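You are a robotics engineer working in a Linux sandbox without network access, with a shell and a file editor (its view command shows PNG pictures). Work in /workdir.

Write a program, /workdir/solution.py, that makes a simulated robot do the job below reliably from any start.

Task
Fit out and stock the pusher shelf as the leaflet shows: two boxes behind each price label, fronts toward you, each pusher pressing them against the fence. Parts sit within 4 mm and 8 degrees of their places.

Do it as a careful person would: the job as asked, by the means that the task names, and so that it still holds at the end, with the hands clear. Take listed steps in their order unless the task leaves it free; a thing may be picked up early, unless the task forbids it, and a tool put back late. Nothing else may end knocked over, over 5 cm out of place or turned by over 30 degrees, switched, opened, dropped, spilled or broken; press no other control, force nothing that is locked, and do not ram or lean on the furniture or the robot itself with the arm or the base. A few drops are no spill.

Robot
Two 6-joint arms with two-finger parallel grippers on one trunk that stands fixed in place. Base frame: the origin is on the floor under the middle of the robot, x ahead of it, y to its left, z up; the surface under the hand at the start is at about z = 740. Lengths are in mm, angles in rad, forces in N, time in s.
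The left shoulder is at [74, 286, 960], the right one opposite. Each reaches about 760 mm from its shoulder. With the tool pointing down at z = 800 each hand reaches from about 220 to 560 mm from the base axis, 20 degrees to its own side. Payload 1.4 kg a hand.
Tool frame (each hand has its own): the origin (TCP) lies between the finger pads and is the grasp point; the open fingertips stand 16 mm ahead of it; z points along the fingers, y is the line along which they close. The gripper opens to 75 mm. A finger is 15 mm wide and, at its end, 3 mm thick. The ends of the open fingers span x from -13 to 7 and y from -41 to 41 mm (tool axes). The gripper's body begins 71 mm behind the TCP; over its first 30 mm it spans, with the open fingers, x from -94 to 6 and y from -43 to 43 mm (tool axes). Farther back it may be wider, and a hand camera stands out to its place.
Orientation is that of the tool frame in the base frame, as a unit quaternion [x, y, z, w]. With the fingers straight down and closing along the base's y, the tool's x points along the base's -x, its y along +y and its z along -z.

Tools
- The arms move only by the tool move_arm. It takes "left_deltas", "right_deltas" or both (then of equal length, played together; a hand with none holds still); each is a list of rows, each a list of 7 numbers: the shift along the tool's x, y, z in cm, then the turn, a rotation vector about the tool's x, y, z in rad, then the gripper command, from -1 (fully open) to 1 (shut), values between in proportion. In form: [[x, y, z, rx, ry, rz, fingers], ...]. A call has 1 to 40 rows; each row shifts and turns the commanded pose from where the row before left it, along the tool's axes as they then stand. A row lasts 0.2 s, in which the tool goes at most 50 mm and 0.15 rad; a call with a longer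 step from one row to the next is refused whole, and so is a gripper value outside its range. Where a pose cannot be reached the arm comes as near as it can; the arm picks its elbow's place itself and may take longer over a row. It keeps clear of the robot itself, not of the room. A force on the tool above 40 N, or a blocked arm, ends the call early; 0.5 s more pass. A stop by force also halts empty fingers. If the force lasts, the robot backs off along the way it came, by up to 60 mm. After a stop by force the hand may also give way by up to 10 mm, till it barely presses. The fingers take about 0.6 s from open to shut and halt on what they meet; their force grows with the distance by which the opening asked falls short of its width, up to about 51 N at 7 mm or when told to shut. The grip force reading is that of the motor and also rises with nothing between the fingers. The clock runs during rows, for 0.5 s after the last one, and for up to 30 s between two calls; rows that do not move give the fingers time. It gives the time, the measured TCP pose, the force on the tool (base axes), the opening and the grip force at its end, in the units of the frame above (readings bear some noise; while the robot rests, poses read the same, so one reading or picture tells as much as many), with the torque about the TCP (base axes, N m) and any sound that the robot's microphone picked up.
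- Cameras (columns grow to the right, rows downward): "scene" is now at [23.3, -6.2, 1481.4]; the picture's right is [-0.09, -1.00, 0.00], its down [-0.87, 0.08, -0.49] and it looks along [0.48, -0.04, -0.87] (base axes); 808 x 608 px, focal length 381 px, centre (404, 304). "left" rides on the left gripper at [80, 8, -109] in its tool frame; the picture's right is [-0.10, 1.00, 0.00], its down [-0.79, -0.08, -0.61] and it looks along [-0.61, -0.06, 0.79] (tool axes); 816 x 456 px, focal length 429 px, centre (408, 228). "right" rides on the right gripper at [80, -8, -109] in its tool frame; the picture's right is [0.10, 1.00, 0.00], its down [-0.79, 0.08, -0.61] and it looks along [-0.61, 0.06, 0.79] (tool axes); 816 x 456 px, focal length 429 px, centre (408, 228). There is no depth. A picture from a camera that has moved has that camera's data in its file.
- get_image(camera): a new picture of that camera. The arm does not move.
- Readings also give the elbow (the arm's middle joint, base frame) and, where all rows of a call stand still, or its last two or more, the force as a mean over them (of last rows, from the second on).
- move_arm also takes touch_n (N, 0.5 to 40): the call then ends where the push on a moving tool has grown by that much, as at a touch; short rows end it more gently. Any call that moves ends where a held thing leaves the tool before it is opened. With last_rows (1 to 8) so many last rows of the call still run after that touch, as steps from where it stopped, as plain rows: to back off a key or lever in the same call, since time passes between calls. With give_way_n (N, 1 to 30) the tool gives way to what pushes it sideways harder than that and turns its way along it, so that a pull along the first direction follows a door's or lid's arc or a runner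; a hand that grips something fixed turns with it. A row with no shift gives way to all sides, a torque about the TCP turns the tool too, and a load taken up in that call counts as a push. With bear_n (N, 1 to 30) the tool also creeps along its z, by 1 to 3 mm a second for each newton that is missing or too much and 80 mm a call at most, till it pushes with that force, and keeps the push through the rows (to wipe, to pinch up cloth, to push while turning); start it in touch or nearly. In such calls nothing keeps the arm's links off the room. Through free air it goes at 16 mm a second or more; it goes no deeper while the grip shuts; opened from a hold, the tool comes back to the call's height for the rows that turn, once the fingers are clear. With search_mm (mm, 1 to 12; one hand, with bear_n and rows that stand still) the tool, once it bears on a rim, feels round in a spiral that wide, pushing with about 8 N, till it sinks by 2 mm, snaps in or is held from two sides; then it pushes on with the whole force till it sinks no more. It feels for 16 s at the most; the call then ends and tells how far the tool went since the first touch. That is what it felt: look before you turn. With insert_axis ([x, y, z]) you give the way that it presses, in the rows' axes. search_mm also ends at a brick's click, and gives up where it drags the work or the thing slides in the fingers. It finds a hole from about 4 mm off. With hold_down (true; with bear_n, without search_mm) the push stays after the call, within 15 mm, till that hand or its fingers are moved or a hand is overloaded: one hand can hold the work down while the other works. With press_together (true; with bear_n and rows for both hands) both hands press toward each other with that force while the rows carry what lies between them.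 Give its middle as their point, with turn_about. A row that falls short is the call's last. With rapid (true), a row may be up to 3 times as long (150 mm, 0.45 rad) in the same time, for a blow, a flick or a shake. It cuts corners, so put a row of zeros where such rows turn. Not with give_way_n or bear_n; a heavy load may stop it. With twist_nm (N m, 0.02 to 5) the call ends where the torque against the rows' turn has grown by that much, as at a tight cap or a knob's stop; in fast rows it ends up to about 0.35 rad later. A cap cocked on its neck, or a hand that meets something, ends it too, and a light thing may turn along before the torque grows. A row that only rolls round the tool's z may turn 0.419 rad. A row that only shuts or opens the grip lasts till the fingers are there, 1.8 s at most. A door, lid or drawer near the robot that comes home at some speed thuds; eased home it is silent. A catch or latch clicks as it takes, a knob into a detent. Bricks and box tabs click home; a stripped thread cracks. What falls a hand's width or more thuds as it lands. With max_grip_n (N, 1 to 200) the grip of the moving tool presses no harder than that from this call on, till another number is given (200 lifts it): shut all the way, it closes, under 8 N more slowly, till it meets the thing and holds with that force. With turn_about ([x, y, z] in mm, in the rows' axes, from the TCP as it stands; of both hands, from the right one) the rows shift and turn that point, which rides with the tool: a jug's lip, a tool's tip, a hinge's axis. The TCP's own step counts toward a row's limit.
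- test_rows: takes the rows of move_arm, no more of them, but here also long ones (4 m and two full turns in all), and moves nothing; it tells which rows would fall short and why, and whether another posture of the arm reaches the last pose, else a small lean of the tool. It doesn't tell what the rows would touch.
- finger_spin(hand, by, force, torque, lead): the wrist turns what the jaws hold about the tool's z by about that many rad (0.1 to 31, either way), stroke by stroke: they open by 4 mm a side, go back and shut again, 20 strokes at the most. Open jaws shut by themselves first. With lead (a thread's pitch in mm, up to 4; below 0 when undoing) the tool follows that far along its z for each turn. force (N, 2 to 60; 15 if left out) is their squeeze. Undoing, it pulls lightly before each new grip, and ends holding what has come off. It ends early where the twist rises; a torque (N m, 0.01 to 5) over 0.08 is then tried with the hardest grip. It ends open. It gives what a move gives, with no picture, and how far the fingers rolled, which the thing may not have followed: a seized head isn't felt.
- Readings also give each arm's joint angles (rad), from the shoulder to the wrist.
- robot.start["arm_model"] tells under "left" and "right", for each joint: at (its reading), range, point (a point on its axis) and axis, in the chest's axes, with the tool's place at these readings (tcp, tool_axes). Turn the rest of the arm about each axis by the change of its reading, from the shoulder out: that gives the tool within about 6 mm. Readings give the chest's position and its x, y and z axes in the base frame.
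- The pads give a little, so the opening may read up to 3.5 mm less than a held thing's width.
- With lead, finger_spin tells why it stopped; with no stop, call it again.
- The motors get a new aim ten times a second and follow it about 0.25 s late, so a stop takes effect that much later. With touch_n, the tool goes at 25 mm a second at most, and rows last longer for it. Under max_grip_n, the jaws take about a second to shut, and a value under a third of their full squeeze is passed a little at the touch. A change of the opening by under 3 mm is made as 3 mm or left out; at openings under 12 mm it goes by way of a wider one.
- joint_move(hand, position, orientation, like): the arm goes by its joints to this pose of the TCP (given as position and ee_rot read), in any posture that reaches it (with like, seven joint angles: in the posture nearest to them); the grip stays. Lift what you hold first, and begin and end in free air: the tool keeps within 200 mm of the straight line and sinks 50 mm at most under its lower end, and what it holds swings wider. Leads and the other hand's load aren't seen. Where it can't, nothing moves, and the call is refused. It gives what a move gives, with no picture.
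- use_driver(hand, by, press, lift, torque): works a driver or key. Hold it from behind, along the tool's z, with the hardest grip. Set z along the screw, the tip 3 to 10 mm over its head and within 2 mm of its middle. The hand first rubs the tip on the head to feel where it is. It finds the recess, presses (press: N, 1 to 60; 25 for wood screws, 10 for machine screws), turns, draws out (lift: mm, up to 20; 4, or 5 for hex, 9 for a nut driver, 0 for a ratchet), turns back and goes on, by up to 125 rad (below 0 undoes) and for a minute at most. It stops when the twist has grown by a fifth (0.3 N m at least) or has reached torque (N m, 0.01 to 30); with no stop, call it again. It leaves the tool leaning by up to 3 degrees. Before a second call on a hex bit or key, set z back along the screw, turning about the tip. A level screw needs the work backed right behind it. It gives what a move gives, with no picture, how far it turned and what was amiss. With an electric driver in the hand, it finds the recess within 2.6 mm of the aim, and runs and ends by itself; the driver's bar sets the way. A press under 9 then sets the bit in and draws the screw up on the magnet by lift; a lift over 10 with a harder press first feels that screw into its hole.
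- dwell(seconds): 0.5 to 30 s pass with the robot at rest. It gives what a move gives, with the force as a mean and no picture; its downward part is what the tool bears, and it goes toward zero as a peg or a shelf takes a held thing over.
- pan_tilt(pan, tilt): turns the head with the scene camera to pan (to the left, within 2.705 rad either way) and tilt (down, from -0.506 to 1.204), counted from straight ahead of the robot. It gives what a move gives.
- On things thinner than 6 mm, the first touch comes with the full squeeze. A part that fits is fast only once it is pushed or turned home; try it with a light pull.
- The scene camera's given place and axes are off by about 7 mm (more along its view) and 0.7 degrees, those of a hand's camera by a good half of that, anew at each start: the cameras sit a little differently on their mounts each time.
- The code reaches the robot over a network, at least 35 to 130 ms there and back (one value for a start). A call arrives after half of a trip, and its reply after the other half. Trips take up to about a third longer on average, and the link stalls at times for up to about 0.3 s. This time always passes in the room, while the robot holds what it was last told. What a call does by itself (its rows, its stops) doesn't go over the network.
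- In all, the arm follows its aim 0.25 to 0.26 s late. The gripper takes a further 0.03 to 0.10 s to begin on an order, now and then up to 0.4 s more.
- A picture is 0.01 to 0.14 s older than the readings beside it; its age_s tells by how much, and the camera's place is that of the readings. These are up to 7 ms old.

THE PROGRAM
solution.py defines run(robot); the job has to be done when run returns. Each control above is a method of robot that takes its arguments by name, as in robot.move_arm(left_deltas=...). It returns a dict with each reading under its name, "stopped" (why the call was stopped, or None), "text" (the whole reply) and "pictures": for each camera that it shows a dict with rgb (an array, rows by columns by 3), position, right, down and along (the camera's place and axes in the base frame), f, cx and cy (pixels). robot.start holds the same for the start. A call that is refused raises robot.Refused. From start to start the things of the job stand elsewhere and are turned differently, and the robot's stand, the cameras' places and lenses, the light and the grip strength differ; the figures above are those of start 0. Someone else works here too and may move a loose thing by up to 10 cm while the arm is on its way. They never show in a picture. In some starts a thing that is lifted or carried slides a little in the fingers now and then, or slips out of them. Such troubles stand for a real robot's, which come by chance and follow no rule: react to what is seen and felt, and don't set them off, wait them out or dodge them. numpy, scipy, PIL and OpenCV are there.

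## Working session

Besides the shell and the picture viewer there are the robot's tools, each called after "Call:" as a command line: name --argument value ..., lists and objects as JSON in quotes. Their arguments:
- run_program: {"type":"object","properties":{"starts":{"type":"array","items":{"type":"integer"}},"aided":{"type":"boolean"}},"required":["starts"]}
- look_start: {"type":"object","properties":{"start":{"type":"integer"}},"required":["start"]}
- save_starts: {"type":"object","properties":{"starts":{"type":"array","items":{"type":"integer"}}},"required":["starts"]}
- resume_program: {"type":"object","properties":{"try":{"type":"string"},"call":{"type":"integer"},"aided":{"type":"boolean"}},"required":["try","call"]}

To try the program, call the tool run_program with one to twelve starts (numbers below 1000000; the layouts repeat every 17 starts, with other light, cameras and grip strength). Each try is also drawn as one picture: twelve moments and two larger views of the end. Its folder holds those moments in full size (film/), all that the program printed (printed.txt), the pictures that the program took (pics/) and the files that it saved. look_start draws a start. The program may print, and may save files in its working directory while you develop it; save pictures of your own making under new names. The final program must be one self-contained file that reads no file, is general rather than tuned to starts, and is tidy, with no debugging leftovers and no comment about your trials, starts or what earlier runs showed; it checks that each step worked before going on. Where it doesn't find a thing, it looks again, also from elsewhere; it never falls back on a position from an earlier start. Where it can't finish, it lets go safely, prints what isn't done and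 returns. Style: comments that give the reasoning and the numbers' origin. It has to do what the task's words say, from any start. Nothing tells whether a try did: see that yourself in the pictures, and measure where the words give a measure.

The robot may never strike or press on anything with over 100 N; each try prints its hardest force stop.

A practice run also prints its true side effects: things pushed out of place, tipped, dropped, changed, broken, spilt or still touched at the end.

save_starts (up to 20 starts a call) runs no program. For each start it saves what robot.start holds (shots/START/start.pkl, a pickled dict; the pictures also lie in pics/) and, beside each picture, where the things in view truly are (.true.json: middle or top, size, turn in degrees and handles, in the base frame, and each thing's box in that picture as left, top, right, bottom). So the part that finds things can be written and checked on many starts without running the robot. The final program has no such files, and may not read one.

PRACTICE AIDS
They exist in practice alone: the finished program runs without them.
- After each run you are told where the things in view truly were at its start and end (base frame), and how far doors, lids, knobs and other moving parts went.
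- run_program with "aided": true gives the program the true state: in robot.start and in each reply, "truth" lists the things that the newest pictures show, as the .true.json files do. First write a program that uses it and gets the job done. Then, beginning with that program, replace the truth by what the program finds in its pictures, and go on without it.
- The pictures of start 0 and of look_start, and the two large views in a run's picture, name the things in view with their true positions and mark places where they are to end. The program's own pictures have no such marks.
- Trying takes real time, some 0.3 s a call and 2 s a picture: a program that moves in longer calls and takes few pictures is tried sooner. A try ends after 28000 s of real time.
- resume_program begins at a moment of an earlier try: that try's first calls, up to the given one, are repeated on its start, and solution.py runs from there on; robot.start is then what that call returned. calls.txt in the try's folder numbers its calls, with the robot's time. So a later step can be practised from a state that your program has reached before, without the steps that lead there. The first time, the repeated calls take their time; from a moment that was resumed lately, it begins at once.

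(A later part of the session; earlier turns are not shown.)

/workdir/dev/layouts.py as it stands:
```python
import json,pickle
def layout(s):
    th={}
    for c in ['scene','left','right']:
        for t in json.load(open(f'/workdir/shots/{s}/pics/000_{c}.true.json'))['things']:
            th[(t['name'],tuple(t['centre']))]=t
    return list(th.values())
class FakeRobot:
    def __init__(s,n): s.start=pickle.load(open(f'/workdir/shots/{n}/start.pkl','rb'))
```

```bash
cd /workdir && cat src/e_planning.py
```

```text
# ------------------------------------------------------------------ room to move

TIGHT, ROOMY, WIDE = 1, 6, 14                   # clearances: the least, the wanted, and in travel


def skin(solids, gap=7):
    """Points along the edges of eight-cornered solids, and more thinly over their faces."""
    points = []
    for corners in solids:
        cube = corners.reshape(2, 2, 2, 3)
        counts = [int(np.linalg.norm(np.diff(cube, axis=k), axis=-1).max() / gap) + 1 for k in range(3)]
        index = np.indices(np.add(counts, 1)).reshape(3, -1).T
        outer = ((index == 0) | (index == counts)).sum(1)
        share = (index / counts)[(outer > 1) | ((outer == 1) & ((index % 3 == 0).sum(1) > 1))]
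        weights = np.stack([1 - share, share], -1)
        points.append(np.einsum("ni,nj,nk,ijkc->nc", *weights.swapaxes(0, 1), cube))
    return np.vstack(points)


@functools.cache
def hand_points(opening):
    return skin(hand_solids(opening))


@functools.cache
def own_points(kind):
    return skin([block(*zip(s.min(0), s.max(0))) for s in SHAPES[kind].solids])


def solids_of(things):
    return [put(t.T, s) for t in things for s in t.shape.solids]


class Relief:
    """Heights of solids that stand on the table, grown by a clearance. What is clear of them
    can also rise straight up."""

    CORNER, CELLS = np.array([-100, -850]), np.array([1100, 1700])      # a cell is 1 mm wide

    def __init__(self, solids):
        height = np.full(self.CELLS, TABLE, np.float32)
        for corners in solids:
            cells = self.cells(corners)
            low, high = cells.min(0), cells.max(0) + 1
            inside = cv2.fillConvexPoly(np.zeros(high - low, np.uint8),
                                        cv2.convexHull((cells - low)[:, ::-1].astype(np.int32)), 1) > 0
            faces = ConvexHull(corners).equations
            faces = faces[faces[:, 2] > 0.3]
            xy = self.CORNER + low + np.argwhere(inside)
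            top = (-(xy @ faces[:, :2].T + faces[:, 3]) / faces[:, 2]).min(1)
            patch = height[low[0]:high[0], low[1]:high[1]]
            patch[inside] = np.maximum(patch[inside], top)
        self.heights = {c: cv2.dilate(height, np.ones((2 * c + 1,) * 2)) for c in (TIGHT, ROOMY, WIDE)}

    def cells(self, points):
        return (points[..., :2] - self.CORNER + 0.5).astype(int).clip(0, self.CELLS - 1)

    def gap(self, T, points, clearance=TIGHT):
        """For each pose, how high the lowest of its points stays above the relief."""
        P = put_all(T, points)
        at = self.cells(P)
        return (P[..., 2] - self.heights[clearance][at[..., 0], at[..., 1]]).min(-1)


# The robot's own stand: its plate, the post of the head and the feet of the arms.
STAND = [block((-80, 160), (-425, 425), (TABLE, 895)), block((-80, 0), (-45, 45), (TABLE, 1500))]
STAND += [block((0, 125), (300 * s - 60, 300 * s + 60), (TABLE, 1000)) for s in (-1, 1)]


def detours(arm, q):
    """Postures above q by which a move can leave it or come to it."""
    T = links(arm.side, q)[3]
    out = T[:3, 3] * [1, 1, 0] - [60, 300 * arm.side, 0]
    out /= np.linalg.norm(out)
    found = [q]
    for up in (40, 90, 160):
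        for back in (0, 15, 35, 60, 100, -40):
            raised = solve_joints(arm.side, pose(np.array([0, 0, up]) - back * out) @ T)
            if joint_room(raised) > 0.03:
                found.append(raised)
                break
    return found + [q - [0, angle, 0, 0, 0, 0] for angle in (0.2, 0.45)]


def outside(ground, points):
    """How far points lie outside the part of the table that is known to be there."""
    rim = ConvexHull(ground).equations
    return (points[..., :2] @ rim[:, :2].T + rim[:, 2]).max(-1)


def course(arm, a, b):
    """Closely spaced postures from a to b. Going evenly in the joints stays within their ranges,
    but takes a held thing round in a bow and tilts it, so that goes straight where it can."""
    shares = np.linspace(0, 1, int(np.abs(b - a).sum() / 0.03) + 2)
    even = a + (b - a) * shares[:, None]
    if not arm.held:
        return even
    T = links(arm.side, even)[3] @ arm.grip
    ends, yaws = T[[0, -1]], np.unwrap(yaw_of(T))[[0, -1]]
    leans = turn(2, -yaws) @ pose(R=ends[:, :3, :3])
    line = np.c_[1 - shares, shares] @ np.c_[ends[:, :3, 3], yaws]
    T = pose(line[:, :3]) @ turn(2, line[:, 3]) @ np.array([blend(*leans, share) for share in shares])
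    straight = solve_joints(arm.side, T @ inv(arm.grip))
    possible = joint_room(straight).min() > min(joint_room(even).min() - 0.01, 0.03)
    return straight if possible and np.abs(np.diff(straight, axis=0)).max() < 0.1 else even


def route(arm, goal, points, relief, ground):
    """Courses that take the points of hand and load to the goal posture, or None. Only near its
    two ends may the way come closer to things than the wide clearance. If it can be done, a held
    thing stays upright and above the table: should it slip out, it then lands there on its foot."""
    ends = np.array([arm.true_links(q)[3] for q in (arm.q, goal)])
    # Where the hand now is, it may well seem to touch what it has just left; it must not get deeper.
    least = min(relief.gap(ends[0], points) - 1, 0)

    def clear(a, b):
        T = arm.true_links(course(arm, a, b))[3]
        far = np.minimum(*(np.abs((T - end)[:, :2]).dot([150, 150, 150, 1]).max(1) for end in ends)) > 25
        return ((relief.gap(T, points) > (least if a is arm.q else 0)).all()
                and (relief.gap(T[far], points, WIDE) > (30 if arm.held else WIDE)).all())

    def cost(way):
        length = np.linalg.norm(np.diff(way, axis=0), axis=1).sum()
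        if not arm.held:
            return length
        T = arm.true_links(np.vstack([course(arm, a, b) for a, b in zip(way, way[1:])]))[3] @ arm.grip
        return length + max(outside(ground, T[:, :3, 3]).max(), 0) / 10 + 30 * (1 - T[:, 2, 2].min())

    starts = [q for q in detours(arm, arm.q) if clear(arm.q, q)]
    goals = [q for q in detours(arm, goal) if clear(q, goal)]
    ways = []
    for a, b in itertools.product(starts, goals):
        # Half way it may pass higher, or farther from the stand, where a long thing has room to turn.
        half = (a + b) / 2
        outward = solve_joints(arm.side, shift(x=100) @ links(arm.side, half)[3])
        ways += [[a, *middle, b] for middle in ([], [half - [0, 0.3, 0, 0, 0, 0]], [outward])]
    for way in sorted(ways, key=lambda way: cost([arm.q, *way, goal])):
        if joint_room(np.array(way)).min() > -0.02 and all(map(clear, way, way[1:])):
            return [course(arm, a, b) for a, b in zip([arm.q] + way, way + [goal]) if a is not b]
    return None


def looks_at(arm, target, distances):
    """Reachable tool poses whose camera has the target in the part of its picture that the
    fingers leave free."""
    ray = arm.mount[:3, :3] @ [0, -0.27, 0.96]
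    T = np.array([pose(target) @ turn(2, yaw * DEG) @ turn(1, -tilt * DEG) @ turn(0, roll * DEG) @ DOWN
                  @ pose(-arm.mount[:3, 3] - distance * ray)
                  for yaw in range(-180, 180, 20) for tilt in (-20, 0, 15, 30)
                  for roll in (-30, -15, 0, 15, 30) for distance in distances])
    return T[arm.room(T) > 0.1]


# ------------------------------------------------------------------ choosing grips

# Ways to pinch: quarter turns from closing across the thickness, the width between the pads,
# offsets along the thing, and the height of the TCP. Fence and strip are taken high, so that the
# fingertips stay above the shelf's walls and the fingers' thick part above the dividers.
# A soap box swings in the fingers unless it is held over its middle.
PINCHES = {
    "divider": [(0, 2.9, (0, 25, 50), 49)],
    "fence": [(0, 3.6, range(0, 100, 10), 44)],
    "strip": [(0, 10.8, range(0, 100, 15), 30)],
    "fallen strip": [(0, 30, (30, 45, 60), 18.5)],
    "rose": [(0, 42, (0,), 66)],
    "tea": [(0, 42, (0,), 66)],
    "plaster": [(0, 40, (0, 12), 74), (1, 66, (0,), 76)],
}
PICK_PLAY = (26, 14, 5)                         # by how much the fingers open beyond the width
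RISE = 45                                       # lifts the fingertips clear of any of these things
RELAY_COST = 6                                  # of setting a thing down on the way, as against awkward grips
CROSSING_COST = 4.5                             # of reaching over the middle lane, whose boxes hide the shelf
TIP = 15                                        # from the TCP to the fingertips

# A fallen box is too wide for the fingers, but a fingertip that presses on the edge above its foot
# and draws outward levers it up. Pressed more than 9 mm from the edge, it slides instead. The way of
# the tip, inward and up from that edge: above, 12 N deep for the soft arm, outward, and away.
TIPPING = [(7, 8), (7, -28), (-35, -30), (-60, -20)]


class Grip:
    """The tool's pose in a thing's axes as it takes hold (`take`) and once the thing lies flat
    between the pads (`T`). The two differ for a slanted pinch, which lengthens the reach: it has
    one pad over a top edge and the other fingertip against a face."""

    def __init__(self, kind, quarters, width, offset, height, tilt, slant=0):
        top = SHAPES[kind].high[2]
        self.width, self.tilt, self.slant, self.depth = width, tilt, slant, top - height + TIP - 0.55 * abs(slant)
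        self.edge = turn(2, quarters * np.pi / 2) @ shift(offset, np.sign(slant) * width / 2, top)
        self.take, self.T, self.span = self.pose_at(slant), self.pose_at(0), self.span_at(slant)
        self.release = max(width + (8 if width > 20 else 4), 13)     # the gripper skips narrower ones
        self.cost = (offset / (12 if kind in LANES else 45)) ** 2 + (tilt / 30) ** 2 + abs(slant) / 4 + quarters % 2

    def span_at(self, slant):
        return (self.width + self.depth * np.sin(np.abs(slant) * DEG)) / np.cos(slant * DEG)

    def pose_at(self, slant):
        between = shift(0, -np.sign(self.slant) * self.span_at(slant) / 2, TIP - self.depth)
        return self.edge @ turn(0, slant * DEG) @ between @ turn(1, -self.tilt * DEG) @ DOWN

    def held_at(self, opening):
        """The tool's pose on the thing; the opening tells how much of a slant is left."""
        slants = np.linspace(0, self.slant, 36)
        return self.pose_at(slants[np.abs(self.span_at(slants) - opening).argmin()])


@functools.cache
def grips_for(kind, awkward=False):
    """Awkward grips, slanted or off the middle, only serve to bring a box to a better place."""
    slants, shares = ((0, 10, 15, 20, 25, 30, 35, 40), (0.35, 0.7)) if awkward else ((0,), ())

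    def both_ways(values):
        return sorted({s * v for v in values for s in (-1, 1)})

    return [Grip(kind, quarters + half, width, offset, height, tilt, slant)
            for quarters, width, offsets, height in PINCHES[kind] for half in (0, 2)
            for offset in both_ways([*offsets, *np.multiply(shares, SHAPES[kind].high[quarters])])
            for tilt in (-30, -25, -20, -10, 0, 10, 20, 30, 40, 50) for slant in both_ways(slants)]


def hover(arm, T, rise, astride=False):
    """Tool poses above T, and the lean (degrees) that they need to stay in reach, or inf.
    Fingers that are astride a thing have to come and go in the plane of their pads."""
    leans = np.array([0, 6, 12, 18])
    T = T[..., None, :, :]
    up = [0, 0, 1] - astride * T[..., :3, 1] * T[..., 2:3, 1]
    up *= rise / np.linalg.norm(up, axis=-1, keepdims=True)
    above = pose(T[..., :3, 3] + up, (turn(1, -leans * DEG) @ T)[..., :3, :3])
    reached = arm.room(above) > 0.05
    first = reached.argmax(-1)
    return (np.take_along_axis(above, first[..., None, None, None], -3)[..., 0, :, :],
            np.where(reached.any(-1), leans[first], np.inf))


class Stop:
    """A pose T at which a thing is left; the hand comes to it from `rise` above and `beyond`
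    farther from the robot. A box is slid on from there to `end`. `side` tells which arm should serve it."""

    def __init__(self, T, rise=RISE, beyond=0, cost=0.0, exact=False, end=None, side=0, crossing=CROSSING_COST):
        self.T, self.rise, self.beyond, self.exact, self.end = T, rise, beyond, exact, end
        self.costs = {name: cost + (crossing if side == -SIDE[name] else 0) for name in SIDE}


def reach_costs(arm, poses, holds, rise, exact=False, astride=False):
    """Cost of each tool pose on a thing (columns) at each pose of it (rows); inf where out of reach."""
    T = poses[:, None] @ np.array(holds)
    room = arm.room(T)
    cost = np.full(room.shape, np.inf)
    ok = room > 0.06
    cost[ok] = 0.15 / room[ok] + hover(arm, T[ok], rise, astride)[1] * (1000 if exact else 0.15)
    return np.where(cost < 100, cost, np.inf)


class Planner:
    """Finds how to bring one thing to a goal among the others, by way of the table if it has to
    change hands or be turned further than a wrist can."""

    def __init__(self, arms, thing, others, ground):
        self.arms, self.thing, self.ground = arms, thing, ground
        self.others, self.itself = Relief(others), Relief(solids_of([thing]))

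    def access(self, arm, T, rise, opening, astride=False):
        """Cost of the closeness to other things on the way down to T; inf if the hand touches."""
        above = hover(arm, T, rise, astride)[0]
        way, points = np.array([blend(T, above, k) for k in (0, 0.3, 0.6, 1)]), hand_points(round(opening))
        if self.others.gap(way, points).min() < 2:
            return np.inf
        return 2 * (self.others.gap(way, points, ROOMY).min() < 10)

    def opening(self, arm, grip):
        """The widest opening with which the hand gets astride the thing and nothing else, and its cost."""
        T = self.thing.T @ grip.take
        for k, play in enumerate(PICK_PLAY):
            opening = min(grip.span + play, 75)
            # The widest is worth having only if it leaves a few mm to other things too.
            shutting = [hand_points(round(width)) for width in np.arange(grip.span + 3, opening + 9 * (k == 0), 5)]
            if self.itself.gap(T, hand_points(round(opening))) > 2 and all(self.others.gap(T, p) > 0 for p in shutting):
                cost = self.access(arm, T, RISE, opening, True) + k ** 4
                if cost < np.inf:
                    return opening, cost
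        return 0, np.inf

    def leaving(self, arm, grip, stop):
        """Cost of letting go at a stop."""
        if self.itself.gap(self.thing.T @ grip.T, hand_points(60)) < 2:
            return np.inf
        return self.access(arm, stop.T @ grip.T, stop.rise, grip.release)

    def ways(self, grips, stops=None):
        """The cheapest (cost, arm, grip, stop) to let go at one of the stops; without stops, to
        take the thing where it is."""
        found, holds = [], [g.T if stops else g.take for g in grips]
        places = stops or [Stop(self.thing.T)]
        for arm in self.arms:
            costs = np.vstack([reach_costs(arm, s.T[None], holds, s.rise, s.exact, not stops) + s.costs[arm.name]
                               for s in places])
            costs += [g.cost + arm.mishaps[g] for g in grips]
            done = set()
            for k in np.argsort(costs, None)[:np.isfinite(costs).sum()]:
                stop, grip = places[k // len(grips)], grips[k % len(grips)]
                if grip not in done and len(done) < 200:
                    extra = self.leaving(arm, grip, stop) if stops else self.opening(arm, grip)[1]
                    if extra < np.inf:
                        found.append((costs.flat[k] + extra, arm, grip, stop))
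                        done.add(grip)
        return sorted(found, key=lambda way: way[0])

    def spots(self):
        """Free poses on the part of the table that is known to be there."""
        low, high = self.ground.min(0), self.ground.max(0)
        T = standing(*np.mgrid[low[0]:high[0]:22, low[1]:high[1]:40, 0:2 * np.pi:np.pi / 8].reshape(3, -1))
        shape = self.thing.shape
        foot = block(*zip(shape.low[:2], shape.high[:2]), [0])
        T = T[outside(self.ground, put_all(T, foot)).max(1) < 0]
        base = skin([block(*zip(shape.low[:2] - 8, shape.high[:2] + 8), (0, 1))])
        return T[in_parts(lambda part: self.others.gap(part, base, ROOMY), T) > -1]

    def resting_place(self, arm, hold, wish):
        """A stop on the table near the wished pose for the thing as it is held, or None."""
        spots = np.vstack([wish[None], self.spots()])
        costs = reach_costs(arm, spots, [hold], RISE)[:, 0] + np.abs(spots - wish)[:, :2].dot([1, 1, 0, 0.02]).sum(1)
        for k in np.argsort(costs)[:min(np.isfinite(costs).sum(), 500)]:
            if self.access(arm, spots[k] @ hold, RISE, arm.release) < np.inf:
                return Stop(spots[k])
        return None

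    def first_leg(self, goals, limit):
        """The cost of getting to one of the goals, and the hand, grip and stop of the first carry
        toward it, or None. No way by the table is sought that would cost more than the limit."""
        grips = grips_for(self.thing.kind)
        takes, gives = self.ways(grips), self.ways(grips, goals)
        if not takes and self.thing.kind in LANES:
            takes = self.ways(grips_for(self.thing.kind, awkward=True))
        direct = [(a[0] + b[0], *b[1:]) for a in takes for b in gives if a[1:3] == b[1:3]]
        best = min(direct, key=lambda way: way[0], default=None)
        limit = min(limit, best[0]) if best else limit
        if takes and gives and limit > takes[0][0] + gives[0][0] + RELAY_COST:
            return self.relay(takes, gives, limit) or best
        return best

    def relay(self, takes, gives, limit):
        """The cost, hand and grip among `takes`, and the spot on the table, that best lead on to `gives`."""
        spots = self.spots()
        legs = [np.hstack([reach_costs(way[1], spots, [way[2].T], RISE) + way[0] for way in ways[:60]])
                for ways in (takes, gives)]
        # Clearance is dear to work out, so it is added only for the pair that looks best so far.
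        checked = [np.zeros(leg.shape, bool) for leg in legs]
        for _ in range(1500):
            total = legs[0].min(1) + legs[1].min(1) + RELAY_COST
            if not len(total) or total.min() >= limit:
                break
            at = total.argmin()
            pair = [leg[at].argmin() for leg in legs]
            if all(c[at, k] for c, k in zip(checked, pair)):
                return total[at], *takes[pair[0]][1:3], Stop(spots[at])
            for leg, c, k, ways in zip(legs, checked, pair, (takes, gives)):
                if not c[at, k]:
                    _, arm, grip, _ = ways[k]
                    leg[at, k] += self.access(arm, spots[at] @ grip.T, RISE, min(grip.width + PICK_PLAY[0], 75))
                    c[at, k] = True
        return None

    def shove(self, distance, overrun, fixed):
        """The hand and the two tool poses between which its shut fingers move a pusher by this
        distance along its track, or None. The fingertips reach 20 mm down its plate. The soft arm
        has to be sent beyond the mark, and springs on by up to `overrun` when the pusher gives.
        `fixed` is the relief without the boxes that go along with the pusher."""
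        lean, aside, roll = np.mgrid[0:51:7, -60:61:15, -105:106:35].reshape(3, -1) * DEG
        T = self.thing.T @ shift(z=74) @ turn(1, -lean) @ turn(0, aside) @ turn(2, roll) @ DOWN @ shift(z=-TIP)
        points, backs, sign = hand_points(0), np.arange(6, 44, 2), np.sign(distance)
        clear = np.array([self.itself.gap(shift(-sign * b) @ T, points, ROOMY) > 0 for b in backs])
        back = backs[clear.argmax(0)]
        starts = shift(-sign * back) @ T
        ends = shift(distance + sign * ROOMY) @ starts
        # The farther back the tips have to stay, the more of a ramp the finger is to the plate's edge.
        costs = np.where(clear.any(0), back / 4 + 2 * (lean ** 2 + aside ** 2), np.inf)
        found = []
        for arm in self.arms:
            reach = costs + np.maximum(*(reach_costs(arm, poses, [pose()], 35)[:, 0]
                                         for poses in (starts, shift(overrun) @ ends)))
            for k in np.argsort(reach)[:min(np.isfinite(reach).sum(), 150)]:
                way = np.array([blend(starts[k], ends[k], share) for share in np.linspace(0, 1, 12)])
                if self.others.gap(way, points, ROOMY).min() > 4:
                    found.append((reach[k], arm, starts[k], ends[k]))
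                    break
                if self.others.gap(way[0], points) > 1 and fixed.gap(way, points).min() > 1:
                    touching = (self.others.gap(way, points) < 1).sum()
                    found.append((reach[k] + 5 + touching, arm, starts[k], ends[k]))
        return min(found, key=lambda way: way[0])[1:] if found else None

    def stroke(self, T, path, yaws):
        """The hand, and its poses in the axes of a fallen thing at T, that take the tip of the shut
        fingers along a path, or None. They turn their thin side toward the yaw, and lean that way."""
        angles = itertools.product(yaws, range(0, 41, 10), range(-45, 46, 15), (0, 180))
        yaw, lean, aside, roll = np.transpose(list(angles)) * DEG
        hands = turn(2, yaw) @ turn(0, lean) @ turn(1, aside) @ turn(2, roll) @ DOWN @ shift(z=-TIP)
        ways = pose(path) @ hands[:, None]
        costs = np.array([reach_costs(arm, (T @ ways).reshape(-1, 4, 4), [pose()], RISE).reshape(len(ways), -1).max(1)
                          for arm in self.arms]) + ((lean / DEG - 25) / 15) ** 2 + (aside / DEG / 30) ** 2
        for k in np.argsort(costs, None)[:np.isfinite(costs).sum()]:
            if self.others.gap(T @ ways[k % len(ways)], hand_points(0), ROOMY).min() > 2:
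                return self.arms[k // len(ways)], ways[k % len(ways)]
        return None

    def tipping(self, T):
        """The stroke that tips a box, which lies at T, back on its foot, or None."""
        shape = self.thing.shape
        upright = T @ shift(y=shape.low[1]) @ turn(0, np.pi / 2) @ shift(y=shape.high[1] + 5)
        if self.others.gap(upright, own_points(self.thing.kind)) < 0:
            return None
        return self.stroke(T, [(0, shape.low[1] + inward, shape.high[2] + up) for inward, up in TIPPING], [0])

    def dragging(self):
        """The stroke that drags a fallen thing by its middle to the nearest place where there is
        room to stand it up, or None. A fingertip holds better on it than it does on the table."""
        thing, top = self.thing, self.thing.shape.high[2]
        points = own_points(thing.kind)
        core = points - 4 * np.sign(points) * [1, 1, 0]         # it may be touching something
        for distance, angle in itertools.product(range(40, 260, 25), np.arange(16) * np.pi / 8):
            along = np.array([np.cos(angle), np.sin(angle), 0])
            path = np.linspace(0, distance, 10)[:, None] * along
            T, ends = thing.T @ pose(path), thing.T @ pose([path[-1], path[-1] - 25 * along])    # it may lag
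            if (outside(self.ground, T[-1, :3, 3]) < 0 and self.others.gap(T, core).min() > -1
                    and self.others.gap(ends, points, WIDE).min() > -1
                    and (thing.item == "strip" or all(map(self.tipping, ends)))
                    and (found := self.stroke(thing.T, path[::3] + [0, 0, top], (0, 90, 180, 270)))):
                # The soft arm presses with about 6 N when sent 16 mm too deep, and then trails by as much.
                arm, way = found
                return arm, pose([[0, 0, 8], [0, 0, -16], 16 * along - [0, 0, 16]]) @ way[[0, 0, -1]]
        return None


def meetings():
    """Where a hand may hold a fallen strip out to the other: above the pushers, midway between the
    arms, and with its top edge raised half way toward the other hand. Both can reach all of these."""
    return [Stop(standing(340, 0, (90 + side * yaw) * DEG, 890) @ turn(0, np.pi / 4), 0, side=side, crossing=np.inf)
            for side in SIDE.values() for yaw in (30, 60, 90, 120)]


def seat_goals(shelf, kind, y=0):
    """Where a part sits in the shelf. Dividers and the fence fit either way round. Each is brought
    down on the side of its seat that is away from the pushers, which stand only 3 mm from the fence."""
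    x, yaws, beyond = {"divider": (POCKET_X, (0, 180), 8), "fence": (FENCE_X, (-90, 90), -14),
                       "strip": (RIB_X, (-90,), -5)}[kind]
    return [Stop(shelf.T @ standing(x, y, yaw * DEG, FLOOR), 30, beyond, exact=True) for yaw in yaws]


def lane_goals(shelf, kind, front):
    """Where a box may be lowered into its lane, to end with its front at x = front. At the end of
    the arm's reach it leans toward the robot, far less than the 24 degrees at which it would tip.
    It then ends farther back, where it is in the way of the finger that frees the pusher."""
    half, height = SHAPES[kind].high[1:]

    def at(back, lean):
        front_edge = shelf.T @ shift(front + back, LANES[kind], DECK)
        return front_edge @ turn(1, -lean * DEG) @ standing(half, 0, -np.pi / 2, 0)

    places = [(gap + height * np.sin(lean * DEG), lean) for lean in (0, 4, 8, 12, 15) for gap in (0, 4, 9, 17)]
    side = {"rose": 1, "tea": 0, "plaster": -1}[kind]
    return [Stop(at(back, lean), 64, 0, (back / 10) ** 2 + lean / 6, True, at(0, 0), side) for back, lean in places]
```

```bash
cd /workdir && cat src/d_arm.py && cat src/b_shapes.py
```

```text
# ------------------------------------------------------------------ the arms

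class Trouble(Exception):
    """A step went wrong in a way that a fresh look and another try may mend."""


def check(condition, trouble):
    if not condition:
        raise Trouble(trouble)


class Arm:
    """One arm, steered by its true poses. Its errors are learnt with a Kalman filter: the seat of
    its base (6 numbers), joint offsets (6), sag per torque (6) and the camera's seat (6)."""

    SAG = np.array([0, 0.06, 0.12, 1.0, 1.0, 0]) * DEG          # usual values, per N m
    SCATTER = spread(0.5, 0.15)                                 # what the model leaves unexplained
    DRIFT = np.diag(np.r_[[0.4] * 3, np.zeros(6), [0.1 * DEG] * 3, np.zeros(12)] ** 2)   # with each swing

    def __init__(self, robot, name):
        self.robot, self.name, self.side = robot, name, SIDE[name]
        self.held, self.grip, self.likeness = None, None, None  # a thing, its pose in the tool, its looks
        self.gripped, self.release = 0.0, 0.0                   # the openings that hold it and let it go
        self.swung = False                                      # whether it hangs loosely in the fingers
        self.load = 0.0                                         # kg
        self.mishaps = collections.Counter()                    # per grip, so that retries vary
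        self.strain = np.zeros(6)                               # by how much moves have fallen short
        self.forget()
        self.take(robot.start)
        self.fingers = -1.0
        self.mount = inv(self.read) @ View(robot.start["pictures"][name]).given

    def forget(self):
        """Start from the errors that the robot's description leads one to expect."""
        self.calibrated = False
        self.x = np.r_[np.zeros(12), self.SAG, np.zeros(6)]
        self.P = np.diag(np.r_[[12] * 3, [0.7 * DEG] * 3, np.array([1, 1, 1, 3, 3, 3]) * DEG,
                               0.7 * self.SAG + 1e-5, 3, 3, 5, [0.3 * DEG] * 3] ** 2)

    def take(self, reply):
        """Note the readings. The joint angles tell the tool's turn more finely than ee_rot."""
        angles = np.delete(reply[self.name + "_joint angles"], 2)
        self.read = pose(reply[self.name + "_position"], links(self.side, angles)[3][:3, :3])
        self.q = solve_joints(self.side, self.read)
        self.opening = reply[self.name + "_gripper_width"]
        self.stopped = reply["stopped"]

    def base(self, x):
        seat = shift(60, 300 * self.side, 900)
        return seat @ twist(x[:6]) @ inv(seat)

    def joint_errors(self, q, x):
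        return x[6:12] + x[12:18] * gravity_torques(self.side, q, self.load)

    def true_links(self, q, x=None):
        x = self.x if x is None else x
        return [self.base(x) @ T for T in links(self.side, q + self.joint_errors(q, x))]

    @property
    def T(self):
        """The tool's true pose."""
        return self.true_links(self.q)[3]

    @property
    def camera_seat(self):
        return self.mount @ twist(self.x[18:])

    def joints_for(self, T):
        """The readings at which the tool is truly at T."""
        q = solve_joints(self.side, inv(self.base(self.x)) @ T)
        return q - self.joint_errors(q - self.x[6:12], self.x)

    def room(self, T):
        return joint_room(self.joints_for(T))

    def solids(self):
        """Rough hulls of the whole arm, for masking it in pictures."""
        *joints, tool = self.true_links(self.q)
        ball = block(*[(-48, 48)] * 3)
        balls = [put(T, ball) for T in joints + [tool @ shift(*-TCP)]]
        return ([np.vstack(balls[k:k + 2]) for k in range(3)]
                + [put(tool, s) for s in hand_solids(self.opening)])

    # ---- learning

    def place(self, view, doubt=0):
        """Give a hand picture the pose and covariance that follow from what is known of the arm."""
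        def camera(x):
            return self.true_links(q, x)[3] @ self.mount @ twist(x[18:])

        q = solve_joints(self.side, view.given @ inv(self.mount))
        view.T, view.P = camera(self.x), self.P + doubt * self.DRIFT
        view.slopes = np.array([untwist(inv(view.T) @ camera(self.x + d)) for d in 1e-5 * np.eye(24)]).T * 1e5
        view.C = view.slopes @ view.P @ view.slopes.T + self.SCATTER
        view.expected = view.T, view.C

    def look(self):
        view = View(self.robot.get_image(camera=self.name)["pictures"][self.name])
        self.place(view)
        tool = view.T @ inv(self.camera_seat)
        view.hidden = view.cover([put(tool, s) for s in hand_solids(self.opening)[:8]], 4)
        return view

    def learn(self, view):
        """Take over what a fit against the shelf has told about the camera's pose."""
        T0, C0 = view.expected
        gain = view.P @ view.slopes.T @ np.linalg.inv(C0)
        self.x = self.x + gain @ untwist(inv(T0) @ view.T)
        self.P = view.P - gain @ (C0 - view.C) @ gain.T

    def find_fingers(self):
        """Learn the camera's seat from the fingers' outline."""
        view = self.look()
        view.hidden[:] = False
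        view.hidden[335:] = True                # below this row the slides join the outline
        # The fingers are the darkest thing in sight; clipping the rest removes its edges.
        view.T = self.camera_seat
        inside = view.cover(finger_solids(self.opening)) & ~view.hidden
        view.image = np.minimum(view.image, 1.7 * np.percentile(view.image[inside], 60))
        fingers = Thing("fingers", pose(), shape=Shape(finger_solids(self.opening)))
        T0, view.C = view.T, self.P[18:, 18:].copy()
        C0 = view.C
        for widths in ((20, 14, 10, 7, 5, 3), (2, 1.2, 0.7)):
            # Wide rounds only bring the outline near; the covariance must not hold them back.
            view.C = C0 * (25 if widths[0] > 2 else 1)
            match = fit(view, [fingers], [fingers], widths, outline_only=True)[0][0]
        if match > 0.45:
            C = view.C + spread(0.2, 0.05)
            gain = self.P[:, 18:] @ np.linalg.inv(C0)
            self.x = self.x + gain @ untwist(inv(T0) @ view.T)
            self.P = self.P - gain @ (C0 - C) @ gain.T
        note("   fingers", match)

    def hold(self, thing, grip, release):
        """Note that the fingers hold a thing at this pose in the tool, and how it looks there."""
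        self.held, self.grip, self.release, self.gripped, self.swung = thing, grip, release, self.opening, False
        self.likeness = Likeness(self.look(), self.camera_seat, thing.shape, grip, self.opening)
        note("   bias", "opening", self.opening)

    def check_grip(self, view):
        """Follow a slide of the held thing, if it is larger than the scatter of what is seen."""
        likeness, seen = self.likeness.follow(view)
        corners = self.held.shape.corners
        moved = np.linalg.norm(put(seen, corners) - put(self.grip, corners), axis=1).max()
        note("   slide", tw(seen @ inv(self.likeness.grip))[[0, 2, 4]], moved, likeness)
        if likeness > 0.3 and moved > (1.5 if self.held.kind in LANES else 0.035 * corners.max()):
            self.grip = seen
        self.swung |= likeness < 0.3 or abs(self.turned()) > 12 * DEG
        self.held.T = self.T @ self.grip

    def turned(self):
        """The angle by which the held thing has turned between the pads."""
        return untwist(self.grip @ inv(self.likeness.grip))[4]

    def tool_for(self, T):
        """The tool's pose that leaves the held thing at T. One that hangs loosely turns back by
        itself as it is set down."""
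        return T @ inv(turn(1, -self.turned() * self.swung) @ self.grip)

    # ---- moving

    def rows_through(self, readings, step):
        """Rows that lead from the first reading through the others, at most `step` mm each."""
        rows, (at, *readings) = [], readings
        for T in readings:
            v = untwist(inv(at) @ T)
            n = int(max(np.linalg.norm(v[:3]) / step, np.linalg.norm(v[3:]) / 0.14)) + 1
            for k in range(n):
                along = twist(v * k / n)[:3, :3].T @ v[:3]
                rows.append([*(along / n / 10), *(v[3:] / n), self.fingers])
            at = T
        return rows

    def play(self, rows, **options):
        rows = [[float(number) for number in row] for row in rows]
        for k in range(0, len(rows), 40):
            self.take(self.robot.move_arm(**{self.name + "_deltas": rows[k:k + 40]}, **options))
            if thing := self.held:
                thing.T = self.T @ self.grip
                if self.opening < 0.5 * self.gripped:
                    self.held, self.load = None, 0.0
                    thing.T = standing(*thing.T[:2, 3], yaw_of(thing.T))
                    thing.home, thing.inspected = None, False
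                    raise Trouble(f"the {thing.kind} has slipped out of the fingers")
            if self.stopped:
                break
        return self.stopped

    def still(self, count=1):
        return [[0, 0, 0, 0, 0, 0, self.fingers]] * count

    def move(self, *poses, step=30, **options):
        """Straight moves through true poses. Returns why it stopped early, or None."""
        q = self.joints_for(np.array(poses))
        check(joint_room(q).min() > -0.02, "the way leads out of reach")
        readings = [self.read, *links(self.side, q)[3]]
        stopped = self.play(self.rows_through(readings, step), **options)
        self.strain = np.zeros(6) if stopped else self.strain + untwist(inv(self.read) @ readings[-1])
        return stopped

    def relax(self):
        """Take back what the moves since the last `settle` have fallen short by, so that the tool
        no longer presses on what stopped it."""
        self.play(self.rows_through([self.read, self.read @ twist(-self.strain)], 10))
        self.strain = np.zeros(6)

    def swing(self, *courses):
        """Move through series of postures; with a load more slowly. The arm trails its aim by a
        quarter of a second, so it waits two rows at each corner lest it cut it."""
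        readings, most = [self.read], np.array([42, 0.125]) * (0.6 if self.held else 1)     # mm and rad a row
        self.P = self.P + self.DRIFT
        for postures in courses:
            T = links(self.side, postures)[3]
            steps = np.linalg.norm(np.reshape([untwist(d) for d in inv(T[:-1]) @ T[1:]], (-1, 2, 3)), axis=2)
            rows = np.r_[0, (steps / most).max(1).cumsum()]
            marks = np.r_[np.linspace(0, rows[-1], int(rows[-1]) + 2)[1:], rows[-1], rows[-1]]
            readings += list(links(self.side, np.transpose([np.interp(marks, rows, q) for q in postures.T]))[3])
        return self.play(self.rows_through(readings[:-2], 49)) or self.rest()

    def rest(self):
        """Wait until the tool stands still: after a swing the joints may still be catching up."""
        for _ in range(6):
            before = self.read
            if self.play(self.still()) or np.abs(self.read - before).max() < 0.5:
                break
            note("   RESTING", np.abs(self.read - before).max())
        return self.stopped

    def miss(self, T):
        """How far the tool is from T: mm and degrees."""
        v = untwist(inv(self.T) @ T)
        return np.linalg.norm(v[:3]), np.linalg.norm(v[3:]) / DEG

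    def settle(self, T, mm=0.7, degrees=0.3, tries=4):
        """Friction leaves the tool short of its command; add the rest until it is there."""
        for _ in range(tries):
            if np.all(np.less(self.miss(T), (mm, degrees))) or self.move(T):
                break
        self.strain = np.zeros(6)

    def open_to(self, width, **options):
        self.fingers = float(np.clip(1 - width / 37.5, -1, 1))
        return self.play(self.still(2), **options)


# ------------------------------------------------------------------ shapes

def block(x, y, z):
    return np.array(list(itertools.product(x, y, z)), float)


def across(outline, y):
    """Prism from an outline in x and z."""
    return np.array([(x, side, z) for x, z in outline for side in y], float)


class Shape:
    """A union of convex solids, each given by its corners. Faces of one tint that lie flush
    show no edge between them."""

    def __init__(self, solids, tints=None):
        planes, first, edges, tint, count = [], [], [], [], 0
        for k, corners in enumerate(solids):
            faces = ConvexHull(corners).equations
            faces = faces[np.unique(faces.round(4) + 0.0, axis=0, return_index=True)[1]]
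            on = (np.abs(corners @ faces[:, :3].T + faces[:, 3]) < 1e-3).astype(int)
            edges += list(np.argwhere(np.triu(on @ on.T >= 2, 1)) + count)
            first.append(len(planes))
            planes += list(faces)
            tint += [tints[k] if tints else 0] * len(faces)
            count += len(corners)
        self.solids, self.corners = solids, np.vstack(solids)
        self.planes, self.first, self.edges, self.tint = map(np.array, (planes, first, edges, tint))
        spans = np.abs(np.diff(self.corners[self.edges], axis=1)[:, 0])
        self.lengthwise = spans[:, 0] > 0.9 * np.linalg.norm(spans, axis=1)
        self.owner = np.searchsorted(self.first, np.arange(len(planes)), "right") - 1
        self.low, self.high = self.corners.min(0), self.corners.max(0)

    def hit(self, origin, rays):
        """How far along each ray the shape is met (inf: not at all), and on which face."""
        depth, face = np.full(len(rays), np.inf), np.zeros(len(rays), int)
        a, b = ((bound - origin) / (rays + 1e-12) for bound in (self.low - 1, self.high + 1))
        near = np.nonzero(np.minimum(a, b).max(1) < np.maximum(a, b).min(1))[0]
        if len(near):
            slope = rays[near] @ self.planes[:, :3].T + 1e-12
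            reach = -(self.planes[:, :3] @ origin + self.planes[:, 3]) / slope
            inward = np.where(slope < 0, reach, -np.inf)
            enter = np.maximum.reduceat(inward, self.first, 1)
            leave = np.minimum.reduceat(np.where(slope > 0, reach, np.inf), self.first, 1)
            enter[(enter > leave) | (enter < 0)] = np.inf
            depth[near] = enter.min(1)
            face[near] = np.where(self.owner == enter.argmin(1)[:, None], inward, -np.inf).argmax(1)
        return depth, face


# The kit's measures come from fitting these shapes to close pictures from all sides.
# Shelf axes: x away from the robot, y to the left, the origin on the table.
FLOOR, DECK = 10.0, 22.0                        # heights of the slots' floor and of the lanes
POCKET_X, POCKET_YS = 74, (163, 37, -89, -163)
FENCE_X, RIB_X = -19.2, -41.15
FENCE_FACE = FENCE_X + 1.8                      # where the boxes' fronts end up
LANES = {"rose": 100, "tea": -26, "plaster": -126}   # as the price labels read from the left
PUSHER_X, PUSHER_LOCK = -7.65, 134.5            # its plate at rest, and its way to the lock


def shelf_shape():
    wide, high = (-179.2, 179.2), (FLOOR, DECK)
    solids = [block((-48, 166.7), wide, (0, FLOOR)),
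              block((RIB_X - 1, RIB_X + 1), (-160, 160), (FLOOR, 26.8))]
    solids += [block(x, wide, high) for x in ((-31.2, -26.4), (-12, -9.1), (156.7, 166.7))]
    solids += [block((-26.4, -12), (170.6 * s, 179.2 * s), high) for s in (-1, 1)]
    rims = [wide[1]] + [y + 9.4 * s for y in POCKET_YS for s in (1, -1)] + [wide[0]]
    solids += [block((-9.1, 156.7), rims[k:k + 2], high) for k in range(0, 10, 2)]
    tracks = [block((-7, 153.7), (y - 5.9, y + 5.9), (DECK - 1, DECK + 0.05)) for y in LANES.values()]
    return Shape(solids + tracks, [0] * len(solids) + [1] * 3)


def pusher_shape():
    angles = (np.arange(8) + 0.5) * np.pi / 4
    spring = across(np.c_[15.45 + 12.1 * np.cos(angles), 39.5 + 12.1 * np.sin(angles)], (-10, 10))
    return Shape([block((-2.35, 2.35), (-21.4, 21.4), (23, 93.7)),
                  block((2.35, 31.35), (-15.9, 15.9), (23, 26.8)), spring], [0, 0, 1])


def slab(length, thickness, z):
    return block((-length / 2, length / 2), (-thickness / 2, thickness / 2), z)


# Loose things stand on z = 0 with their length along x; a printed front faces their -y.
SHAPES = {
    "shelf": shelf_shape(),
    "pusher": pusher_shape(),
    "leaflet": Shape([np.array([(x, y + back, z) for x in (-211, 211) for back in (0, 1)
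                                for y, z in ((-84.4, 1), (66, 263))], float)]),
    "divider": Shape([slab(163, 16, (0, 12)),
                      across([(-80, 12), (80, 12), (80, 50), (66, 66), (-66, 66), (-80, 50)],
                             (-1.45, 1.45))]),
    "fence": Shape([slab(340, 12, (0, 12)), slab(340, 3.6, (12, 46))]),
    "strip": Shape([slab(328, 10.8, (0, 30))]),
    "rose": Shape([slab(118, 42, (0, 82))]),
    "tea": Shape([slab(118, 42, (0, 82))]),
    "plaster": Shape([slab(66, 40, (0, 90))]),
    # What has fallen flat lies with its foot toward its -y.
    "fallen strip": Shape([slab(328, 30, (0, 10.8))]),
    "fallen rose": Shape([slab(118, 82, (0, 42))]),
    "fallen tea": Shape([slab(118, 82, (0, 42))]),
    "fallen plaster": Shape([slab(66, 90, (0, 40))]),
}

# How things go in: the height of the rim above their seat, the height below which an end is surely
# in (the soft arm's readings sink up to 6 mm into what they press on), 1 if the ends go inside the
# rim and -1 if over it, and the pitch (degrees) that keeps one end above the rim as the other enters.
SEATS = {"divider": (12, 6.5, 1, 5.5), "fence": (12, 6.5, 1, 2.8), "strip": (17, 7.5, -1, 3.2),
         "rose": (54, 48.5, 1, 8), "tea": (54, 48.5, 1, 8), "plaster": (54, 48.5, 1, 13)}

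# Sections of a finger from the tip up: z, x range, y range outward from the pad's tip.
FINGER = [(14.8, (-5.6, 6.5), (0, 2.8)), (-12.1, (-29.3, 6.6), (0.8, 7.5)),
          (-48, (-52, 6.8), (1.9, 22.3)), (-63, (-92, 6.8), (2.3, 22.5))]


def finger_solids(opening):
    solids = []
    for s in (-1, 1):
        rings = [block(x, s * (opening / 2 + np.array(y)), [z]) for z, x, y in FINGER]
        solids += [np.vstack(rings[k:k + 2]) for k in range(3)]
    return solids


def hand_solids(opening):
    """Fingers, their slides, the gripper's body, its motor and the camera on its stick."""
    half = opening / 2 + 23
    return finger_solids(opening) + [
        block((-94, 7), (-half, half), (-72, -54)), block((-94, 6), (-43, 43), (-101, -71)),
        block((-78, -10), (-34, 34), (-170, -101)), block((-10, 75), (-14, 14), (-128, -112)),
        block((68, 108), (-24, 24), (-140, -98))]


class Thing:
    """A shape at a pose T. C is the covariance of a twist in its own axes; None: it is fixed."""

    def __init__(self, kind, T, C=None, shape=None):
        self.kind, self.T, self.C, self.shape = kind, T, C, shape or SHAPES[kind]
        self.item = kind.removeprefix("fallen ")                # what it is, however it lies
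        self.home = None                        # the step that has put it in its place
        self.inspected = False                  # whether a hand's camera has confirmed place and front

    def become(self, kind, T):
        self.kind, self.shape, self.T = kind, SHAPES[kind], T

    @property
    def on_shelf(self):
        return self.T[2, 3] > TABLE + FLOOR / 2
```

```bash
cd /workdir && cat dev/data.py && cat dev/ps.sh && cat dev/range.sh && ls dev && ls runs/042_start126 | head -20
```

```text
import sys,pickle,glob,json,re
sys.path.insert(0,'/workdir/dev')
exec(open('/workdir/dev/lib.py').read()+open('/workdir/dev/dbg.py').read())
from layouts import *
from mont import mont
SH={0:(456,-50),1:(506,100),2:(406,50),3:(456,-50),4:(456,0),5:(506,50),6:(456,-100),7:(506,0),8:(406,-50),9:(406,0),10:(506,-100),11:(506,50),12:(406,0),13:(356,-50),14:(456,100),15:(406,50),16:(506,0)}
def note(*a): pass
def picture(path):
    d=json.load(open(path[:-4]+'.json')); d['rgb']=np.array(Image.open(path).convert('RGB')); return d
def sets():
    for d in sorted(glob.glob('/workdir/runs/*')):
        if int(d.split('/')[-1][:3])<12: continue
        f=sorted(glob.glob(d+'/pics/*_scene.png'),key=lambda p:int(p.split('/')[-1].split('_')[0]))
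        if len(f)>1:
            s=int(d.split('start')[1]); yield s,d,picture(f[1])
def truth_world(s):
    tr=layout(s%17); shelf=Thing('shelf',standing(*SH[s%17],0))
    return shelf,[Thing('pusher',shelf.T@shift(PUSHER_X,y)) for y in LANES.values()],true_things(tr)
def load_world(path):
    d=pickle.load(open(path,'rb')); w=World.__new__(World)
    w.shelf,w.leaflet,w.ground=Thing('shelf',d['shelf']),Thing('leaflet',d['leaflet']),d['ground']
    w.pushers={k:Thing('pusher',T) for k,T in d['pushers'].items()}; w.parts=[]
    for kind,T,home,fk in d['parts']:
        t=Thing(kind,T); t.home,t.inspected=home,fk; w.parts.append(t)
    return w,d
def surveys(run):
    """(call, state file, picture file) of each survey of a run"""
    return [(int(s[-8:-4]),s,p) for s,p in zip(sorted(glob.glob(run+'/s[0-9]*.pkl')),sorted(glob.glob(run+'/pics/*_scene.png'),key=lambda p:int(p.split('/')[-1].split('_')[0]))[1:])]

class Replay:
    def __init__(s,n): s.start=FakeRobot(n).start; s.pic=None
    def get_image(s,camera): return {'pictures':{camera:s.pic}}
def load_arms(d,n):
    r=Replay(n%17); arms=[Arm(r,k) for k in SIDE]
    for a,st in zip(arms,d['arms']): a.__dict__.update({k:v for k,v in st.items() if k!='mishaps'})
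    return r,arms
#!/bin/bash
# ps.sh seed layouts...
s=$1; shift; printf '%s\n' "$@" | OMP_NUM_THREADS=1 xargs -P2 -n1 python3 /workdir/dev/plansim.py $s 2>&1 | sort -n
f () 
{ 
    awk -v a=$2 -v b=$3 '{n=substr($1,2)+0} n>=a && n<=b' runs/$1/log.txt | sed 's/ sh0.*corr/ corr/; s/\[.stops so.*//' | cut -c1-170
}
aided.py
ba.py
ba1.py
ba2.py
ba3.py
ba4.py
ba5.py
ba6.py
bak.sh
base0.py
base1.py
build.sh
collect.py
data.py
dbg.py
drop.py
e1.py
e2.py
e3.py
e4.py
e5.py
ed.py
facedata.py
faces.pkl
faces.py
facetest.py
far.py
feet.py
feet2.py
findtest.py
flip.py
goals.py
groove.py
groove2.py
groove3.py
heldtest.py
inhand0.py
ins.py
kin.py
layouts.py
lib.py
lint.py
lock.py
log.py
looks.py
mont.py
pics.sh
pinch.py
plan.py
plansim.py
ps.sh
range.sh
relneg.py
reltest.py
seat0.py
shoves.py
sidetest.py
slants.py
slides.sh
stance.py
vis0.py
zoom.py
calls.txt
fault.txt
film
film.png
log.txt
looks.pkl
o0006.jpg
o0011.jpg
o0014.jpg
o0017.jpg
o0020.jpg
o0023.jpg
o0029.jpg
o0033.jpg
o0036.jpg
o0039.jpg
o0043.jpg
o0047.jpg
o0050.jpg
o0054.jpg
```

```bash
cd /workdir && grep -E "STEP|leg|placed|: " runs/042_start126/printed.txt | grep -v -E "TILTED|OFF" | cut -c1-220 | tail -50
```

```text
front tea box: the tea has slipped out of the fingers
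back tea box: no tea is within reach
back tea box: no tea is within reach
back tea box: no tea is within reach
back tea box: no tea is within reach
back tea box: no tea is within reach
back tea box: no tea is within reach
back tea box: no tea is within reach
back tea box: no tea is within reach
back tea box: no tea is within reach
back tea box: no tea is within reach
back tea box: no tea is within reach
back tea box: no tea is within reach
Not done: back tea box, release the rose pusher, release the tea pusher, release the plaster pusher
```

```bash
cd /workdir && grep -E "STEP|leg|placed|: " runs/042_start129/printed.txt | grep -v -E "TILTED|OFF" | cut -c1-220 | tail -60
```

```text
release the rose pusher: the pusher is out of reach
release the rose pusher: the pusher is out of reach
release the rose pusher: the pusher is out of reach
release the rose pusher: the pusher is out of reach
release the rose pusher: the pusher is out of reach
release the rose pusher: the pusher is out of reach
release the rose pusher: the pusher is out of reach
release the rose pusher: the pusher is out of reach
release the rose pusher: the pusher is out of reach
release the rose pusher: the pusher is out of reach
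release the rose pusher: the pusher is out of reach
release the rose pusher: the pusher is out of reach
Not done: release the rose pusher
```

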